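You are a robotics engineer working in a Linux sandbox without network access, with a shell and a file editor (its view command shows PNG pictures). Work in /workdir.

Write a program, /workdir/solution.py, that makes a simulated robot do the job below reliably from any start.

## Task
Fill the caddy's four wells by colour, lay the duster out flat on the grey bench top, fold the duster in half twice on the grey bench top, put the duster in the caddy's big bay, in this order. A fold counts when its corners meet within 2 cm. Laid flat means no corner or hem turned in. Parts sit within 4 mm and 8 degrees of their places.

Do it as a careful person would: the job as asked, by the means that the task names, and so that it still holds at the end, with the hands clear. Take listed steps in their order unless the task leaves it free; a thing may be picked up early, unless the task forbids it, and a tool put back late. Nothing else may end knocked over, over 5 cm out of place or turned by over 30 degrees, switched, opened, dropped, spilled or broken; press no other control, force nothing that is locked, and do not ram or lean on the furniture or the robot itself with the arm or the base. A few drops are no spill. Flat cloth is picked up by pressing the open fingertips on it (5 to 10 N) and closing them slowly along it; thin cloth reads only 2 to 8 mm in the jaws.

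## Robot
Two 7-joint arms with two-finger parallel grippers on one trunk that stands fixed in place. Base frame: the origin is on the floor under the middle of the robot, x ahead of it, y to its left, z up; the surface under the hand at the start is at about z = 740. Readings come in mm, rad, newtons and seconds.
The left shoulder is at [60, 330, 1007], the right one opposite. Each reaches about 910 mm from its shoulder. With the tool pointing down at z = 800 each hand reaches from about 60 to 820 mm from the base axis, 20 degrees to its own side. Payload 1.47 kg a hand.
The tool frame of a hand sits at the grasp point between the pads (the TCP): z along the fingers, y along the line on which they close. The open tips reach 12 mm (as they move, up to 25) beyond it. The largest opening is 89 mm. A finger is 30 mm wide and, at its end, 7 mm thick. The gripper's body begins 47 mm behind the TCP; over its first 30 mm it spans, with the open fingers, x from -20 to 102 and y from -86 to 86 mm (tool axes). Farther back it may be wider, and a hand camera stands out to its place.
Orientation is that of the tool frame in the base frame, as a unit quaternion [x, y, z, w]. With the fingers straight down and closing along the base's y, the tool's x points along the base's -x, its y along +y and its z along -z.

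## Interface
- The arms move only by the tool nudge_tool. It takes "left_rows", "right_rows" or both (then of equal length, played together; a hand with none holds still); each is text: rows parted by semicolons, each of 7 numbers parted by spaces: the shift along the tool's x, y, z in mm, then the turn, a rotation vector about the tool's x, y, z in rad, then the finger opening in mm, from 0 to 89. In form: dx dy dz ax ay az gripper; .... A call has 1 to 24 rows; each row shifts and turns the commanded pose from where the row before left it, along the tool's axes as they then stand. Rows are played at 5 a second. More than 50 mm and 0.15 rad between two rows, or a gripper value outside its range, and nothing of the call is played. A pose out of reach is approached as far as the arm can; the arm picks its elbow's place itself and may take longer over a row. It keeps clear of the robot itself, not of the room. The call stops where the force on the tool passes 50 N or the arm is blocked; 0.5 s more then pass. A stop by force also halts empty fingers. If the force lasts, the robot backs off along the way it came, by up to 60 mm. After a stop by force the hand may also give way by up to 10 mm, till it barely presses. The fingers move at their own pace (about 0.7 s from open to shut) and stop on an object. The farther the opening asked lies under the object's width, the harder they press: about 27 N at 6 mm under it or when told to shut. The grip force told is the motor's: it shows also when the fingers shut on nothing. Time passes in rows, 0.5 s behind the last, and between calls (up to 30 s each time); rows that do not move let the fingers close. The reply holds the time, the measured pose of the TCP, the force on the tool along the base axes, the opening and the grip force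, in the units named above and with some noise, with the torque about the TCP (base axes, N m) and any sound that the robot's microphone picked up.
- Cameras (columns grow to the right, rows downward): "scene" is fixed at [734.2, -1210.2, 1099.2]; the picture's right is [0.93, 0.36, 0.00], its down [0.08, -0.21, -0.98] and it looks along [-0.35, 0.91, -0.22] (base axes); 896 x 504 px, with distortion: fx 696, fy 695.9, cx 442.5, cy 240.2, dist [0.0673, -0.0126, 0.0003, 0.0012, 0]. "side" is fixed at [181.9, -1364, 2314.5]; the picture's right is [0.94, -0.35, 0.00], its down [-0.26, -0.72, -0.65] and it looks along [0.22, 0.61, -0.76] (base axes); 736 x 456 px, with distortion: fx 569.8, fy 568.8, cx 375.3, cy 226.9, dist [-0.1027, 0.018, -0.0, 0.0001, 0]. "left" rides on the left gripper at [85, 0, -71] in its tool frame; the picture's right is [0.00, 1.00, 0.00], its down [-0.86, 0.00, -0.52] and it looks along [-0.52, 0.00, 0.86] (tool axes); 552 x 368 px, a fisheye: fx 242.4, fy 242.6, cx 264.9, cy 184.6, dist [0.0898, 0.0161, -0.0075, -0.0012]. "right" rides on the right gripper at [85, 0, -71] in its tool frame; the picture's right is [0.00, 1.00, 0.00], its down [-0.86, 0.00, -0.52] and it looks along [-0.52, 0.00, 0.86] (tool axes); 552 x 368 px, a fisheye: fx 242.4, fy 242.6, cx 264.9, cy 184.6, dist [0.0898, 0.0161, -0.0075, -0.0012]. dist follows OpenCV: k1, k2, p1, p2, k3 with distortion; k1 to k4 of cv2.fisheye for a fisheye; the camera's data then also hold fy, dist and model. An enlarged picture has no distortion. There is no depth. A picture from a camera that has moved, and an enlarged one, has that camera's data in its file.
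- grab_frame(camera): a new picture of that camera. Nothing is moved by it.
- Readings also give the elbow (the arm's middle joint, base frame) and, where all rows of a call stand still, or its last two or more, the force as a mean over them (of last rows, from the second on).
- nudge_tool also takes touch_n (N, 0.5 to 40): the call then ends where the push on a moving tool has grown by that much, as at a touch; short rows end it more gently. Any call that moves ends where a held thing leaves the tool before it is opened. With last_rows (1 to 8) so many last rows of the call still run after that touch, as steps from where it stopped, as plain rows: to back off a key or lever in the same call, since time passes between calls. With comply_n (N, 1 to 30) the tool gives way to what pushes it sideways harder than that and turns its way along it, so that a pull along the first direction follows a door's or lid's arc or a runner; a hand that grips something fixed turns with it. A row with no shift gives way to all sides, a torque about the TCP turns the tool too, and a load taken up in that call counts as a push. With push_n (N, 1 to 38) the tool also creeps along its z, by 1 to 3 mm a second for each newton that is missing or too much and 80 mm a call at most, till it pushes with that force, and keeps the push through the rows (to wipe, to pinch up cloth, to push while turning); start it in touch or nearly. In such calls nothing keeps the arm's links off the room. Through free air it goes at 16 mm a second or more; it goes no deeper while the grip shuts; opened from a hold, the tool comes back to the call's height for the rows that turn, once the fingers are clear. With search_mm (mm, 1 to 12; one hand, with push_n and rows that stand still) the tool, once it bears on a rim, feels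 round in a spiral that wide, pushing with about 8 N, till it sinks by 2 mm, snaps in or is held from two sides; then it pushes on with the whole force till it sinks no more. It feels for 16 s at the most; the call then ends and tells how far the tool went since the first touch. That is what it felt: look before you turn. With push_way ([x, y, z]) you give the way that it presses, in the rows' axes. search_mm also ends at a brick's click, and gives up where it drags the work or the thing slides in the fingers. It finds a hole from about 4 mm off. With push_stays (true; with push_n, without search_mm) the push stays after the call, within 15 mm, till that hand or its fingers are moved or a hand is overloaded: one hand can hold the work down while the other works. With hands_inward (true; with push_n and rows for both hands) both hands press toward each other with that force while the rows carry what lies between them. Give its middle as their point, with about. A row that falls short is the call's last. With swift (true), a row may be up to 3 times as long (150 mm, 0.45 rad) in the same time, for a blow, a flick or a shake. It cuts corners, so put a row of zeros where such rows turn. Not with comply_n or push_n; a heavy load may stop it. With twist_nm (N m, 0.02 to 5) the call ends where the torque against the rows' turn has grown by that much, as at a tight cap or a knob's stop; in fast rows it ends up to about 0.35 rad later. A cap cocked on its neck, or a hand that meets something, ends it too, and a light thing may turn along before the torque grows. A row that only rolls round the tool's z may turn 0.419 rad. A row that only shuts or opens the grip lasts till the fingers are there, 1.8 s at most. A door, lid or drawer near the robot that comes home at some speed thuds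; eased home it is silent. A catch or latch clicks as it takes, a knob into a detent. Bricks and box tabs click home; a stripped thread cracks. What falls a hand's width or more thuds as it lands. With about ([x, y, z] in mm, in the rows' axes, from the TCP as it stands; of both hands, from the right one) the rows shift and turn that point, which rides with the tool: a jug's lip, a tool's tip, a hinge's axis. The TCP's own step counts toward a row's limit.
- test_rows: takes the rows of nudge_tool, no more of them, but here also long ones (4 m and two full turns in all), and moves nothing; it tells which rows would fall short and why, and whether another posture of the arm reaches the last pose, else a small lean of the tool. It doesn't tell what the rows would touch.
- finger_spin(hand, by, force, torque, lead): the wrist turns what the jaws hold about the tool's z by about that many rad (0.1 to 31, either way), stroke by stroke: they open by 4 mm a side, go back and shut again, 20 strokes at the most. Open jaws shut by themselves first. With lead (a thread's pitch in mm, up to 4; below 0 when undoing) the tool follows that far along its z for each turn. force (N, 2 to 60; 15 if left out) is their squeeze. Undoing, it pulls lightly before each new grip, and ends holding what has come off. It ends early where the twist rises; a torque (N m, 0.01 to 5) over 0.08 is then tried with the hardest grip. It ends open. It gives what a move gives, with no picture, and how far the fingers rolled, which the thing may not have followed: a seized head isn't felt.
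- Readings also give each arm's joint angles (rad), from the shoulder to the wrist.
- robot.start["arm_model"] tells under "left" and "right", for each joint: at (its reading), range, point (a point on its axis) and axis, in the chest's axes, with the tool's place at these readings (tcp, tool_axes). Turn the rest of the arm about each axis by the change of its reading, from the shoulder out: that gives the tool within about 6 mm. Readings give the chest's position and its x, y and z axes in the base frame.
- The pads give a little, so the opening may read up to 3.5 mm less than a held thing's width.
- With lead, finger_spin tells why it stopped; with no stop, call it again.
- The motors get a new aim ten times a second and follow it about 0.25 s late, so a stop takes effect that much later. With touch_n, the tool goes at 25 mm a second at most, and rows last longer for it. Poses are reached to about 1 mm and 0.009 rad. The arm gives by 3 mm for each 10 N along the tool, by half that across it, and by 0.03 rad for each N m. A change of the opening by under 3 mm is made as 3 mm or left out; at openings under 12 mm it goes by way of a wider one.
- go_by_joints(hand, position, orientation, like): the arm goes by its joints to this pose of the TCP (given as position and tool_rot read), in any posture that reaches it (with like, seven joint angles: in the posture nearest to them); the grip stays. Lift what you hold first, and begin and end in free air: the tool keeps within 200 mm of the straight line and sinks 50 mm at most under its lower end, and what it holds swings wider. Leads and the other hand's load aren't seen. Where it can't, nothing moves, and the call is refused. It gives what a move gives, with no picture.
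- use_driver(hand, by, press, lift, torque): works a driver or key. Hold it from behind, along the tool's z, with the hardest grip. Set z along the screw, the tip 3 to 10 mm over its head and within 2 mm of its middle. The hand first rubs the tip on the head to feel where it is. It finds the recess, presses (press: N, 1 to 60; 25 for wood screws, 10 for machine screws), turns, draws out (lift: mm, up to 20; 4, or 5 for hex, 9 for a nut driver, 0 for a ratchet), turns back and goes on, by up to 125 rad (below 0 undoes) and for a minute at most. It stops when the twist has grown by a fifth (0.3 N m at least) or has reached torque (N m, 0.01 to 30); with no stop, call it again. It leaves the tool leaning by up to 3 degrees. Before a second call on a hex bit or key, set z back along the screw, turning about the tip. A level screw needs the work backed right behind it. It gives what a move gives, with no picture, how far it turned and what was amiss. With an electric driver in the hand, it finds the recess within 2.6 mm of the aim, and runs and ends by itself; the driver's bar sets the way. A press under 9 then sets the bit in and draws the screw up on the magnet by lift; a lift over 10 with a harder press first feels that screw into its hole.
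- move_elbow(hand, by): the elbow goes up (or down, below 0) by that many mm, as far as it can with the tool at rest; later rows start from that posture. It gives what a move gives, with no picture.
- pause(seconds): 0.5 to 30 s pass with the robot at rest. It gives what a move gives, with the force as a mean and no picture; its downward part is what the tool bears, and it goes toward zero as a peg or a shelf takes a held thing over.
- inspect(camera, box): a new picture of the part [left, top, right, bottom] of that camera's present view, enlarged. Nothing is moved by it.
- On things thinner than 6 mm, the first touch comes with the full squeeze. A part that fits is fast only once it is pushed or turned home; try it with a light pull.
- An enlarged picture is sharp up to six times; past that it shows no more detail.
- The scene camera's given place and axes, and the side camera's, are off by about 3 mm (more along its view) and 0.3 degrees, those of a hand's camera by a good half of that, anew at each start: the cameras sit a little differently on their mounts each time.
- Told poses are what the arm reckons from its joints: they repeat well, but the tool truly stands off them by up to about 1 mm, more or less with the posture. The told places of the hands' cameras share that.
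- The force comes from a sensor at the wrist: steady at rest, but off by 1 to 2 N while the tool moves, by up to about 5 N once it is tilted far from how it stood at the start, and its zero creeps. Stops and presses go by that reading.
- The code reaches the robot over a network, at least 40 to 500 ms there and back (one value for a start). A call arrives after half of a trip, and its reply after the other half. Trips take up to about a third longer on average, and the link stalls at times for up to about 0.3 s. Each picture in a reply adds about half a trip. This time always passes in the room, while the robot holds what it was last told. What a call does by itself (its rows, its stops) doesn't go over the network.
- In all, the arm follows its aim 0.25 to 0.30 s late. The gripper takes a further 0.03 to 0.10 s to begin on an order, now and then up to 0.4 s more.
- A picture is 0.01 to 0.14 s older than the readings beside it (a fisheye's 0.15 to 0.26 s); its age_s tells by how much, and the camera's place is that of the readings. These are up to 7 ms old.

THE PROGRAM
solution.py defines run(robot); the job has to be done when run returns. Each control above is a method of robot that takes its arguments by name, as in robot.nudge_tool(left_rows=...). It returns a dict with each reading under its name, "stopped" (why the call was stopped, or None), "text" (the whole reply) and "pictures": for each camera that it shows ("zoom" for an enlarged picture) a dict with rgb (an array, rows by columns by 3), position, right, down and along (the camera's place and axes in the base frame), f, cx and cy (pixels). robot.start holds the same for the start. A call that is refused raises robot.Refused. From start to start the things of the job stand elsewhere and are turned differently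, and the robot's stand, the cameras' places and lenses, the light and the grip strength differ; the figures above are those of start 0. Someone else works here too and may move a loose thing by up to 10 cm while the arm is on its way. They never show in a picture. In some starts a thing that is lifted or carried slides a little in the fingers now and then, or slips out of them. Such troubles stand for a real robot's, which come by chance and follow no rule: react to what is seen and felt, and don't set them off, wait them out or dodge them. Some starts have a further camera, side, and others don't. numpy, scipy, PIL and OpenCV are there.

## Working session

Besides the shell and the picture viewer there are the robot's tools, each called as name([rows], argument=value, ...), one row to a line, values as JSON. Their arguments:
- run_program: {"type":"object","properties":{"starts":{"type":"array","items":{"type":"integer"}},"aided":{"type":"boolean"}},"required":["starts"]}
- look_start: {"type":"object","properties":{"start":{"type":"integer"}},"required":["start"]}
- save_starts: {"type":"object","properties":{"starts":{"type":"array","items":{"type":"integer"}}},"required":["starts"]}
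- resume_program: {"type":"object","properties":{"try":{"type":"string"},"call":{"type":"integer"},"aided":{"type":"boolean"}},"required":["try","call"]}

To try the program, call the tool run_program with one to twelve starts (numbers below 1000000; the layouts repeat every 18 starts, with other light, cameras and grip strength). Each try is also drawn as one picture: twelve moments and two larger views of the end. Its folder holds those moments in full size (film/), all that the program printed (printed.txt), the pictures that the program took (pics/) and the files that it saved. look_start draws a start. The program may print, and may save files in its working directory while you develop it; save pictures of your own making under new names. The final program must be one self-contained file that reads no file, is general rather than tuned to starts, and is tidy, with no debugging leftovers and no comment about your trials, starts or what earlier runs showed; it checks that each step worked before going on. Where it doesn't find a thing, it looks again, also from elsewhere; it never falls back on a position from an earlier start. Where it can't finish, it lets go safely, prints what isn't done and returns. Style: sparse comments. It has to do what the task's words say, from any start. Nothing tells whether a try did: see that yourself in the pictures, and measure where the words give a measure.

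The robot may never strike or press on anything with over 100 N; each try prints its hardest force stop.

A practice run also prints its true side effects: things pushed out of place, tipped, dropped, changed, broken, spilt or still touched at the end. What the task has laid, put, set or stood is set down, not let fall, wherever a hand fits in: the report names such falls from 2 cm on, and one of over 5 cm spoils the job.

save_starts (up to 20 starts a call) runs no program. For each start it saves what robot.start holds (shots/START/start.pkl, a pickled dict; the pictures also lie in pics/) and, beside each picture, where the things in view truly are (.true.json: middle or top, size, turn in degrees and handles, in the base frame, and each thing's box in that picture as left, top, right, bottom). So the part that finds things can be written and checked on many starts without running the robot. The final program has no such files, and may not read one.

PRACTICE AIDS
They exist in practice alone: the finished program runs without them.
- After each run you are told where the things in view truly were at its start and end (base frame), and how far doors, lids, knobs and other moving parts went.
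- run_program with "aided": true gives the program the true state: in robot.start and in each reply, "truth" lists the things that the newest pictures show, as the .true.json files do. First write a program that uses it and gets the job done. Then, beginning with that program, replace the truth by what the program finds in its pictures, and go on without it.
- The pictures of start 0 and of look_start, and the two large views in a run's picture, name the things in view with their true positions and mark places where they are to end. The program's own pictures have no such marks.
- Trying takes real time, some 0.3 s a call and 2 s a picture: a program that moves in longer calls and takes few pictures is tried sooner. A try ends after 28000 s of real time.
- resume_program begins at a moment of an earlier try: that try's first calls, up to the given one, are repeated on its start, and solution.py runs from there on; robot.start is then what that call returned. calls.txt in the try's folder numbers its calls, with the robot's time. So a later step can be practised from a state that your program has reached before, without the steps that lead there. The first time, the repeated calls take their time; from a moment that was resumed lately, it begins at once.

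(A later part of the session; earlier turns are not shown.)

```bash
cd /workdir/dev; cat dbg.py m2.py m4.py mk.sh rows.py wsum.py t6.py t9.py
```

```text
import time as _time
_T0 = _time.time()
_DBG = dict(rig=None, truth={})
np.set_printoptions(precision=1, suppress=True, linewidth=200)


def fmt(v):
    if isinstance(v, (float, np.floating)):
        return '%.2f' % v if abs(v) < 10 else '%.1f' % v
    if isinstance(v, (list, tuple)):
        return '(' + ' '.join(fmt(x) for x in v) + ')'
    return str(v)


def log(*a, truth=None):
    rig = _DBG['rig']
    a = [fmt(v) for v in a]
    t = _DBG['truth'].get(truth)
    if t:
        a += ['| TRUE', ' '.join('%d,%d,%d' % tuple(c) for c in t.get('own_corners') or [t['centre']]), t.get('lies_open') or t.get('tilt')]
    with open('log.txt', 'a') as f:
        print('[%d %.0fs %.0fw]' % (_DBG['n'], rig.now.get('time', 0) if rig else 0, _time.time() - _T0), *a, file=f)


class Spy:
    def __init__(self, robot):
        self._r = robot
        self.start, self.Refused = robot.start, robot.Refused
        _DBG['n'] = 0
        if robot.start.get('time', 1) != 0:
            import pickle
            self.start = dict(robot.pause(seconds=0.5))
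            self.start['arm_model'] = robot.start.get('arm_model') or pickle.load(open('/workdir/shots/0/start.pkl', 'rb'))['arm_model']
            self.start['pictures'] = {h: robot.grab_frame(camera=h)['pictures'][h] for h in HANDS}
        self._note(robot.start)

    def _note(self, r):
        for t in r.get('truth', []):
            _DBG['truth'][t['name']] = t

    def __getattr__(self, name):
        def call(**kw):
            r = getattr(self._r, name)(**kw)
            _DBG['n'] += 1
            self._note(r)
            if r.get('pictures'):
                with open('pics.txt', 'a') as f:
                    import glob, json
                    rig = _DBG['rig']
                    print(json.dumps(dict(n=_DBG['n'], file=sorted(glob.glob('pics/*.png'))[-1], cam=kw.get('camera'), truth=r.get('truth'),
                                          now={k: v for k, v in (rig.now if rig else {}).items() if k.endswith(('position', 'rot', 'width'))})), file=f)
            extra = [l for l in r['text'].split('\n') if not l.startswith(('time', 'left_', 'right_', 'chest', 'left joints', 'right joints', 'taken')) and 'times; it has' not in l and 'stops so far' not in l]
            extra = [l for l in extra if 'as much as was asked' not in l]
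            text = ' / '.join(extra)[:260]
            if text and text not in _DBG.setdefault('said', set()):
                _DBG['said'].add(text)
                log('   !', name, text)
            return r
        return call


def show(o, holds=(), tag=''):
    _DBG['k'] = _DBG.get('k', 0) + 1
    pic, plan = _DBG['pic'], Plan(o.middle, 230, 1.15, 1.0)
    im = np.dstack([plan.take(pic, pic['rgb'][..., c]) for c in (2, 1, 0)]).astype(np.uint8)[::-1, ::-1].copy()

    def px(xy):
        ij = (np.asarray(xy[:2]) - plan.origin) / plan.cell
        return int(plan.shape[1] - 1 - ij[1]), int(plan.shape[0] - 1 - ij[0])
    for p, d, c in zip(o.rim[::3], o.inward[::3], o.clean[::3]):
        if c > 0.25:
            cv2.line(im, px(p - 9 * d), px(p - (9 + 14 * c) * d), (0, 170, 0) if c > 0.6 else (0, 200, 220), 2)
    for k in holds:
        c = way(k.yaw + 90)
        for s in (-1, 1):
            m = k.xy + s * (k.opening / 2 + 3) * c
            cv2.line(im, px(m - 15 * perp(c)), px(m + 15 * perp(c)), (255, 0, 0) if k.hand == 'left' else (255, 255, 0), 5)
    for i, c in enumerate(_DBG['truth'].get('duster', {}).get('own_corners', [])):
        cv2.circle(im, px(c), 4, (0, 0, 0), -1)
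        cv2.putText(im, 'ABCD'[i], px(np.array(c[:2]) - (0, 5)), 0, 0.7, (0, 0, 0), 2)
    cv2.putText(im, '%.2f %s' % (o.share, tag), (4, 392), 0, 0.85, (160, 0, 0), 2)
    cv2.imwrite('v%02d_%d.png' % (_DBG['k'], _DBG['n']), im)
    log('>>', tag)


def snap(tag, holds, size=230):
    rig = _DBG['rig']
    if 'scene' not in _DBG:
        _DBG['scene'] = rig.robot.start['pictures'].get('scene') or rig.robot.grab_frame(camera='scene')['pictures']['scene']
    sc = _DBG['scene']
    c = np.mean([rig.pose(k.hand)[0] for k in holds], 0)
    c[2] = (c[2] + BENCH) / 2 + 20
    u = project(sc, c)
    r = sc['f'] * size / norm(c - sc['position'])
    box = np.clip(np.r_[u - r, u + r], 0, [896, 504, 896, 504]).astype(int).tolist()
    im = rig.robot.inspect(camera='scene', box=box)['pictures']['zoom']['rgb']
    _DBG['k'] = _DBG.get('k', 0) + 1
    cv2.imwrite('v%02d_%d_%s.png' % (_DBG['k'], _DBG['n'], tag), im[..., ::-1])
    log(tag, truth='duster')


_sort_colours = sort_colours


def sort_colours(pic, grey):
    _DBG['pic'] = pic
    return _sort_colours(pic, grey)


def spread_of():
    c = np.array(_DBG['truth'].get('duster', {}).get('own_corners', np.zeros((4, 3))))
    return sorted(round(norm(a - b)) for a, b in itertools.combinations(c, 2))


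def fake_bench(rig):
    T = _DBG['truth']
    bx, by = T['grey bench top']['top'][:2]
    top = max(T[n]['centre'][1] for n in ('polish jar', 'dust brush', 'swab tube', 'screen spray') if n in T)
    b = Bench(rig)
    b.bay, b.ahead, b.front, b.caddy_side = vec(bx - 147, by - 345), vec(1, 0), bx - 340, max(by - 245, top + 25)
    b.wells = {c: b.bay + (130, y) for c, y in zip(THINGS, (-66.5, -16.5, 24.5, 72.4))}
    return b


def run(robot):
    rig = _DBG['rig'] = Rig(Spy(robot))
    d = Duster(rig, fake_bench(rig))
    d.near = vec(*_DBG['truth']['duster']['centre'][:2])
    for h in HANDS:
        rig.swing(h, *rig.parked(h)[:2])
    log('place', d.place)
    if d.lay_flat():
        for step in (d.fold_first, d.fold_second, d.stow):
            if not step():
                break
            o = d.look()
            log('after', step.__name__, o.share, o.size(), spread_of(), truth='duster')


def run(robot):
    rig = _DBG['rig'] = Rig(Spy(robot))
    bench = Bench(rig)
    rig.swing('left', *rig.parked('left')[:2])
    rig.swing('right', at((490, -250), 340), tool(0, 31))
    bench.locate()
    bench.locate_front()
    w = Wells(rig, bench)
    print(w.fill())
#!/bin/bash
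cd /workdir/dev; cat "$@" > /workdir/solution.py; python3 -m py_compile /workdir/solution.py && date
import sys,glob,cv2,numpy as np,os,re
# rows.py cell maxcols pattern-exclude run dirs...
cell,cols,ex=int(sys.argv[1]),int(sys.argv[2]),sys.argv[3]
rows=[]
for r in sys.argv[4:]:
    fs=[f for f in sorted(glob.glob(r+'/v*.png')) if not re.search(ex,os.path.basename(f))]
    for k in range(0,len(fs),cols):
        c=np.zeros((cell,cols*cell,3),np.uint8)
        for j,f in enumerate(fs[k:k+cols]):
            a=cv2.imread(f); s=cell/max(a.shape[:2]); a=cv2.resize(a,None,fx=s,fy=s,interpolation=cv2.INTER_AREA)[:cell,:cell]
            cv2.putText(a,r.split('start')[-1]+':'+os.path.basename(f)[4:-4],(2,12),0,0.42,(0,255,255),1)
            c[:a.shape[0],j*cell:j*cell+a.shape[1]]=a
        rows.append(c)
cv2.imwrite('/workdir/v/a.png',np.vstack(rows))
import sys,re,glob
for r in sorted(glob.glob('/workdir/runs/%s_start*'%sys.argv[1]),key=lambda r:int(r.split('start')[1])):
    out=[]
    for l in open(r+'/log.txt'):
        n=l.split()[0][1:]
        if 'gripped' in l: out.append('| w'+l.split()[4][:2])
        if 'left the tool' in l and '!' in l: out.append('SLIP@'+re.search(r'row (\d+)',l)[1]+'#'+n)
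        if 'not taken' in l: out.append('NT#'+n)
        if 'shift plan' in l: out.append('SHIFT#'+n)
        if '] roll' in l: out.append('ROLL#'+n)
        if '] inspect' in l:
            v=l.split('|')[0].split()
            if v[-1]=='2' or float(v[-2])<0.7: out.append('i%s/%s'%(v[-2],v[-1]))
        if 'in hand' in l:
            v=l.split(); out.append('s%.0f c%s'%(float(v[6]),v[7]))
        if '] hover' in l: out.append('h'+re.sub(r'\s+',',',re.search(r'hover \[\s*(.*?)\s*\]',l)[1]))
        if 'DROP' in l: out.append('DROP')
        if 'lowered' in l: out.append('L%.0f'%float(l.split()[4]))
        if 'seated?' in l: out.append(l.split('|')[0].split()[-1])
        if '] bay' in l or 'wells done' in l: break
    print(r.split('start')[1],' '.join(out))
import sys; sys.path.insert(0,'/workdir'); sys.path.insert(0,'/workdir/dev')
import os,shutil; shutil.rmtree('/tmp/t6start0',ignore_errors=True); os.makedirs('/tmp/t6start0',exist_ok=True); os.chdir('/tmp/t6start0'); open('log.txt','w')
import solution as S, util, pickle, numpy as np, time, json
class R: pass
for a in sys.argv[1:]:
    run,s=a.split(':'); s=int(s)
    r=R(); r.start=pickle.load(open('/workdir/shots/%d/start.pkl'%(s%18),'rb'))
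    rig=S.Rig(r); S._DBG['rig']=rig; S._DBG['n']=0; S._DBG['truth']=util.truth(s%18)
    d=S.Duster(rig,S.fake_bench(rig))
    for l in open('/workdir/runs/%s_start%d/pics.txt'%(run,s)):
        j=json.loads(l)
        if j['cam']!='left': continue
        pic=S.sort_colours(util.load('/workdir/runs/%s_start%d/'%(run,s)+j['file']),rig.grey[j['cam']])
        t=[t for t in j['truth'] if t['name']=='duster'][0]; S._DBG['truth']['duster']=t
        t0=time.time()
        o,whole=S.find_duster(pic,np.array(t['centre'][:2])); d.outline=o
        S._DBG['n']=j['n']; t1=time.time()
        d.is_flat(); w,holds,body=d.best_pair()
        if w>0.25: S.show(o,holds,'%s %.2f'%('pair' if body is None else 'hem',w))
        else: d.best_tip()
        print('%.1f/%.1f'%(t1-t0,time.time()-t1),end=' ')
import sys; sys.path.insert(0,'/workdir'); sys.path.insert(0,'/workdir/dev')
import os,glob; os.makedirs('/tmp/t6',exist_ok=True); os.chdir('/tmp/t6')
import solution as S, util, pickle, numpy as np, time, json
from solution import *
class R: pass
for d in sorted(sum([glob.glob('/workdir/runs/%s_start*'%a) for a in sys.argv[1:]],[])):
    s=int(d.split('start')[-1])
    grey=S.grey_of(util.load(d+'/pics/000_left.png'))
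    for l in open(d+'/pics.txt'):
        j=json.loads(l)
        if j['cam']!='left': continue
        t=[t for t in j['truth'] if t['name']=='duster']
        if not t or t[0]['lies_open']<0.9: continue
        t=t[0]
        pic=S.sort_colours(util.load(d+'/'+j['file']),grey)
        o,whole=S.find_duster(pic,np.array(t['centre'][:2]))
        sides=o.sides()
        lines=[fit_line(sd[len(sd)//8:-len(sd)//8]) for sd in sides]
        meets=[m+e*cross(n-m,f)/cross(e,f) for (m,e),(n,f) in zip(lines,lines[1:]+lines[:1])]
        gaps=[np.linalg.norm(o.rim-c,axis=1).min() for c in meets]
        L=[norm(a-b) for a,b in zip(meets,meets[1:]+meets[:1])]
        dev=[cross(e,sd-m).max() for sd,(m,e) in zip(sides,lines)]
        C=np.array(t['own_corners'])
        off=[np.linalg.norm(C[:,:2]-c,axis=1).min() for c in meets]
        print(d[-11:].replace('_start',':'),j['n'],'%.3f'%o.share,t['lies_open'],'L',*['%.0f'%v for v in L],'gap',*['%.0f'%v for v in gaps],'dev %.0f'%max(dev),'| off',*['%.0f'%v for v in off],'z',int(C[:,2].max()-740),'cr %.0f'%(o.creases.sum()*2.25),'halo %.2f'%o.halo.max())
```

View /workdir/start0/pics/000_side.png

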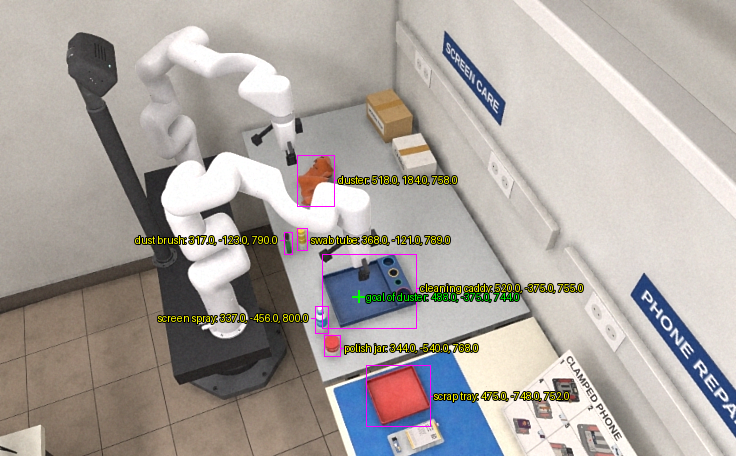

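```bash
cd /workdir; python3 dev/wsum.py 018; ls runs | tail -30 | tr '\n' ' '; cat runs/015_start0/log.txt | cut -c1-190 | tail -40
```

```text
0 | w44 s1 c0.33 h-0.3,0.3 L4 0.92 | w17 s-3 c0.33 h0.4,0.6 L4 0.79 | w26 s-2 c0.31 h0.,0.2 L7 0.89 | w34 s-3 c0.38 h-0.5,0.1 L4 0.68
3 | w44 s-3 c0.44 h0.5,-0.3 L3 0.89 | w18 s-3 c0.26 h0.6,-0.4 L4 0.73 | w26 s-2 c0.30 h0.,-0.6 L4 0.85 i0.75/2 | w33 s-3 c0.34 h0.1,-0.3 L4 0.65
4 | w44 s2 c0.34 h-1.5,-0.5 L4 0.90 | w17 s-0 c0.28 h-1.8,-0.4 L4 0.82 | w26 s1 c0.29 h-2.2,-0.2 L4 0.87 | w33 s2 c0.32 h-1.9,-0.3 L4 0.72
14 | w44 SLIP@5#19 | w44 s-1 c0.34 h0.1,-0.3 L4 0.92 | w17 s-3 c0.25 h0.4,-0.2 L4 0.75 | w26 s-4 c0.34 h0.4,-0.2 L4 0.87 | w33 s-1 c0.43 h-0.5,-0.1 L4 0.73
15 | w44 s-3 c0.37 h0.9,-0.3 L4 0.92 | w18 s-5 c0.32 h1.6,-0.2 L4 0.73 | w26 s-2 c0.33 h1.,-0.4 L4 0.87 | w33 s-3 c0.45 h0.3,-0.1 L4 0.66
015_start12 015_start13 015_start15 015_start3 015_start9 016_start0 016_start1 016_start10 016_start15 016_start17 016_start2 016_start3 016_start4 016_start5 016_start6 016_start8 016_start9 017_start0 017_start14 017_start15 017_start3 017_start4 017_start6 017_start8 017_start9 018_start0 018_start14 018_start15 018_start3 018_start4 [35 124s 435w] straighten right (-39.7 -185.9 1248.1) [ -85.2 -293.6 1264.1] (-0.84 -0.79 0.41 2.43 0.47 1.20 -0.62)
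[37 126s 438w] >> pair 0.34
[39 133s 446w] touch right [615.5  92.1] -17.0 0 0.90
[40 135s 451w] touch left [672.2 273.5] -17.0 0 0.50
[41 138s 459w] pinched (0.00 0.00)
[45 147s 473w] >> unfurl
[47 153s 479w] touch left [550.2 155.9] 41.6 0 0.30
[48 161s 498w] pinched (3.00)
[53 176s 559w] >> 2nd 0.76 L307
[55 183s 586w] touch right [515.7 152.7] 87.2 0 0.90
[56 191s 630w] pinched (3.00)
[58 198s 668w] taut 19.8 236.6 True 3.00 2.20
[64 217s 749w] straighten right (-74.0 -511.0 1201.9) [ -84.9 -294.3 1264.4] (-2.35 0.99 2.48 2.40 -0.65 1.32 0.38)
[66 221s 758w] flat? 0.84 [294. 258. 290. 260.] [ 6. 20.  5.  4.] 3258.0 | TRUE 689,4,751 461,33,741 497,320,741 688,270,742 0.88
[66 221s 758w] >> hem 1.14
[68 227s 770w] touch left [506.8 293.3] -7.71 0 0.50
[69 229s 777w] touch right [478.7  57.5] -7.71 0 0.30
[70 232s 792w] pinched (3.00 3.00)
[72 238s 819w] taut 8.95 209.3 True 3.00 3.00
[78 253s 877w] flat? 0.94 [296. 295. 283. 290.] [ 7.  4.  4. 19.] 1248.8 | TRUE 703,-25,741 434,21,741 417,277,741 709,270,743 0.97
[78 253s 877w] >> hem 1.11
[80 260s 887w] touch right [690.   2.] -1.47 3 0.00
[81 262s 894w] touch left [695.4 244.6] -1.47 0 0.40
[82 265s 908w] pinched (3.00 3.00)
[84 270s 930w] taut 6.35 211.9 True 3.00 3.00
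[91 288s 992w] flat? 0.95 [294. 292. 291. 290.] [4. 1. 3. 4.] 175.5 | TRUE 724,-23,742 432,-18,741 431,275,741 726,271,741 0.99
[91 288s 992w] >> FLAT
[93 294s 1002w] touch left [578.1 252. ] 89.8 0 0.40
[94 297s 1009w] touch right [577.2  -0.3] 89.8 0 0.10
[95 306s 1045w] pinched (2.20 2.20)
[100 323s 1109w] straighten left (-43.1 237.0 1270.0) [   9.2  362.9 1298.3] (2.67 0.60 -2.37 2.09 0.34 1.21 0.20)
[102 326s 1116w] after fold_first 0.49 (148.0 300.7) (6 6 290 294 295 299) | TRUE 612,-19,751 609,-15,747 609,280,744 613,275,745 0.5
[104 332s 1125w] touch left [539.4 129.7] 0.34 0 -0.10
[105 337s 1152w] pinched (4.40)
[111 352s 1250w] after fold_second 0.25 (150.9 152.8) (5 8 16 19 19 23) | TRUE 610,15,753 603,11,752 609,26,742 609,31,743 0.27
[112 352s 1257w]    ! nudge_tool right hand out of reach, approached as far as the arm can: row 11 (row 11: the arm would meet the other arm; short by 9.0 mm and 0.0 rad)
[113 356s 1260w]    ! nudge_tool right hand out of reach, approached as far as the arm can: row 2 (row 2: the arm would meet the other arm; short by 4.0 mm and 0.0 rad)
[114 358s 1262w]    ! nudge_tool right hand out of reach, approached as far as the arm can: row 1 (row 1: the arm would meet the other arm; short by 4.0 mm and 0.0 rad)
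[115 359s 1263w] touch right [539.8 121.2] -1.15 0 173.5
[116 365s 1271w] pinched (0.00)
```

```bash
cd /workdir; for r in runs/01[2-5]_start*; do grep -hE "flat\? 0\.9[2-9]|after |FLAT" $r/log.txt | sed -e "s/^\[[0-9]* [0-9]*s [0-9]*w\]/${r#runs/}/" | cut -c1-170; done
```

```text
013_start11 flat? 0.93 (278.6 289.8 286.1 277.5) ((103 7) (94 6) (91 1) (100 1)) | TRUE 474,-85,741 456,198,741 749,219,741 749,-74,748 0.95
013_start9 flat? 0.94 (287.3 278.1 286.8 288.8) ((93 2) (94 2) (102 2) (93 1)) | TRUE 432,-9,745 422,283,741 710,299,746 721,21,741 0.96
013_start9 flat? 0.94 (285.9 277.7 284.7 290.0) ((91 3) (91 1) (106 3) (90 1)) | TRUE 432,-9,745 422,283,741 710,299,746 721,21,741 0.96
013_start9 flat? 0.92 (273.9 287.3 272.2 288.4) ((86 4) (96 3) (85 0) (100 7)) | TRUE 423,-28,741 438,255,751 710,267,747 708,-15,741 0.95
013_start9 flat? 0.93 (275.8 280.0 277.9 287.3) ((97 6) (88 4) (112 8) (91 3)) | TRUE 443,-30,741 450,255,751 727,271,746 723,-12,741 0.96
014_start0 flat? 0.94 (285.9 270.7 270.6 286.4) ((92 3) (94 3) (147 1) (89 2)) | TRUE 705,-11,741 675,250,741 418,290,741 416,-4,741 0.97
014_start0 flat? 0.95 (287.6 273.5 273.9 288.2) ((86 3) (90 3) (92 2) (142 2)) | TRUE 709,-22,741 676,242,741 413,274,742 417,-19,741 0.99
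014_start11 flat? 0.94 (280.8 269.4 258.0 289.2) ((93 2) (106 4) (133 1) (93 3)) | TRUE 507,233,741 745,162,754 759,-87,741 478,-57,743 0.96
014_start15 flat? 0.93 (280.8 283.7 283.5 286.9) ((89 3) (96 3) (92 3) (87 3)) | TRUE 749,-8,741 752,280,748 463,293,741 461,-1,741 0.97
014_start15 flat? 0.93 (282.7 282.4 283.7 286.4) ((89 2) (95 4) (92 2) (89 3)) | TRUE 753,-4,741 750,284,748 462,293,741 463,0,741 0.98
014_start15 flat? 0.93 (281.9 283.8 280.7 286.4) ((89 4) (96 2) (91 4) (89 2)) | TRUE 752,-6,741 752,283,748 465,295,741 463,2,741 0.98
014_start15 flat? 0.94 (282.2 282.7 284.4 287.6) ((89 2) (89 3) (94 4) (91 4)) | TRUE 754,-4,741 750,285,748 461,293,741 464,-1,741 1.0
014_start15 flat? 0.93 (282.7 282.4 285.4 286.1) ((91 3) (96 3) (93 4) (87 3)) | TRUE 753,-1,741 748,288,748 458,294,741 462,1,741 0.99
014_start9 flat? 0.94 (268.3 288.8 285.3 263.9) ((95 2) (133 1) (94 1) (94 3)) | TRUE 412,263,742 699,264,741 705,-31,741 461,20,744 0.96
014_start9 flat? 0.95 (288.7 270.1 279.3 286.8) ((94 1) (95 1) (122 6) (94 2)) | TRUE 437,281,743 701,244,741 723,-23,741 428,-9,741 0.98
014_start9 flat? 0.92 (272.5 277.7 275.9 262.4) ((137 3) (94 2) (99 9) (96 2)) | TRUE 447,311,741 711,280,741 714,-4,741 469,64,742 0.95
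014_start9 flat? 0.92 (285.5 252.8 264.0 282.1) ((95 2) (102 3) (92 3) (129 1)) | TRUE 426,291,741 663,240,745 733,17,741 443,5,741 0.95
015_start0 flat? 0.94 [296. 295. 283. 290.] [ 7.  4.  4. 19.] 1248.8 | TRUE 703,-25,741 434,21,741 417,277,741 709,270,743 0.97
015_start0 flat? 0.95 [294. 292. 291. 290.] [4. 1. 3. 4.] 175.5 | TRUE 724,-23,742 432,-18,741 431,275,741 726,271,741 0.99
015_start0 >> FLAT
015_start0 after fold_first 0.49 (148.0 300.7) (6 6 290 294 295 299) | TRUE 612,-19,751 609,-15,747 609,280,744 613,275,745 0.5
015_start0 after fold_second 0.25 (150.9 152.8) (5 8 16 19 19 23) | TRUE 610,15,753 603,11,752 609,26,742 609,31,743 0.27
015_start10 flat? 0.94 [292. 284. 293. 291.] [4. 4. 4. 3.] 72.0 | TRUE 769,-24,741 779,260,751 492,282,741 474,-9,741 0.98
015_start10 >> FLAT
015_start10 after fold_first 0.49 (148.5 299.2) (4 13 288 291 293 296) | TRUE 660,-19,743 656,272,753 655,277,741 660,-16,741 0.53
015_start10 after fold_second 0.27 (155.4 210.9) (24 82 84 97 103 126) | TRUE 649,8,741 627,17,745 582,86,741 564,-39,741 0.29
015_start11 flat? 0.94 [290. 289. 294. 284.] [ 5.  5. 15.  4.] 42.8 | TRUE 466,-82,741 755,-84,741 756,211,741 486,187,741 0.96
015_start11 flat? 0.97 [295. 295. 295. 291.] [2. 5. 3. 4.] 15.8 | TRUE 476,-81,741 769,-85,741 775,207,741 480,210,741 1.0
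015_start11 >> FLAT
015_start11 after fold_first 0.49 (150.0 299.8) (2 4 289 289 292 292) | TRUE 658,-84,744 659,-84,746 658,208,752 657,205,749 0.52
015_start11 after fold_second 0.25 (152.4 153.0) (7 10 11 16 20 24) | TRUE 677,-39,743 670,-41,744 682,-20,741 670,-31,741 0.27
015_start12 flat? 0.94 [288. 288. 291. 290.] [15.  5.  1.  2.] 4.50 | TRUE 427,-108,742 423,187,741 712,200,741 699,-77,741 0.98
015_start12 flat? 0.94 [289. 289. 290. 291.] [14.  5.  1.  1.] 15.8 | TRUE 420,-109,742 414,186,741 703,201,741 697,-78,741 0.98
015_start12 flat? 0.95 [290. 288. 293. 293.] [14.  3.  1.  2.] 2.25 | TRUE 414,-110,742 416,185,741 705,192,742 692,-88,741 0.99
015_start12 flat? 0.95 [290. 290. 292. 291.] [14.  3.  1.  2.] 0.00 | TRUE 415,-111,742 415,184,741 707,193,742 691,-87,741 0.99
015_start12 flat? 0.95 [290. 290. 292. 293.] [15.  4.  1.  2.] 15.8 | TRUE 417,-109,742 417,186,741 708,194,742 695,-85,741 0.99
015_start12 flat? 0.95 [291. 289. 292. 293.] [15.  4.  2.  3.] 13.5 | TRUE 421,-108,742 417,185,741 707,198,742 698,-82,741 1.0
015_start15 flat? 0.94 [292. 293. 288. 286.] [3. 2. 4. 1.] 195.8 | TRUE 475,6,752 478,293,741 773,290,742 768,-1,741 1.0
015_start15 >> FLAT
015_start15 after fold_first 0.48 (148.5 294.7) (4 6 289 291 293 295) | TRUE 657,0,741 657,293,742 659,295,745 660,4,745 0.52
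015_start15 after fold_second 0.28 (155.4 220.5) (11 55 57 135 138 145) | TRUE 547,-40,741 616,80,741 662,49,741 656,40,744 0.3
015_start3 flat? 0.96 [296. 291. 292. 294.] [12.  4.  8.  0.] 195.8 | TRUE 708,237,741 700,-44,761 418,-63,742 419,224,741 0.98
015_start9 flat? 0.95 [296. 292. 289. 291.] [8. 3. 7. 8.] 294.8 | TRUE 706,0,741 703,294,741 415,293,741 431,12,741 0.97
015_start9 >> FLAT
015_start9 after fold_first 0.50 (156.8 317.6) (19 29 271 291 293 312) | TRUE 603,-15,761 611,277,744 608,296,744 622,6,755 0.51
015_start9 after fold_second 0.25 (147.3 160.1) (9 11 20 30 31 33) | TRUE 610,24,760 619,50,742 615,20,741 613,21,750 0.26
```

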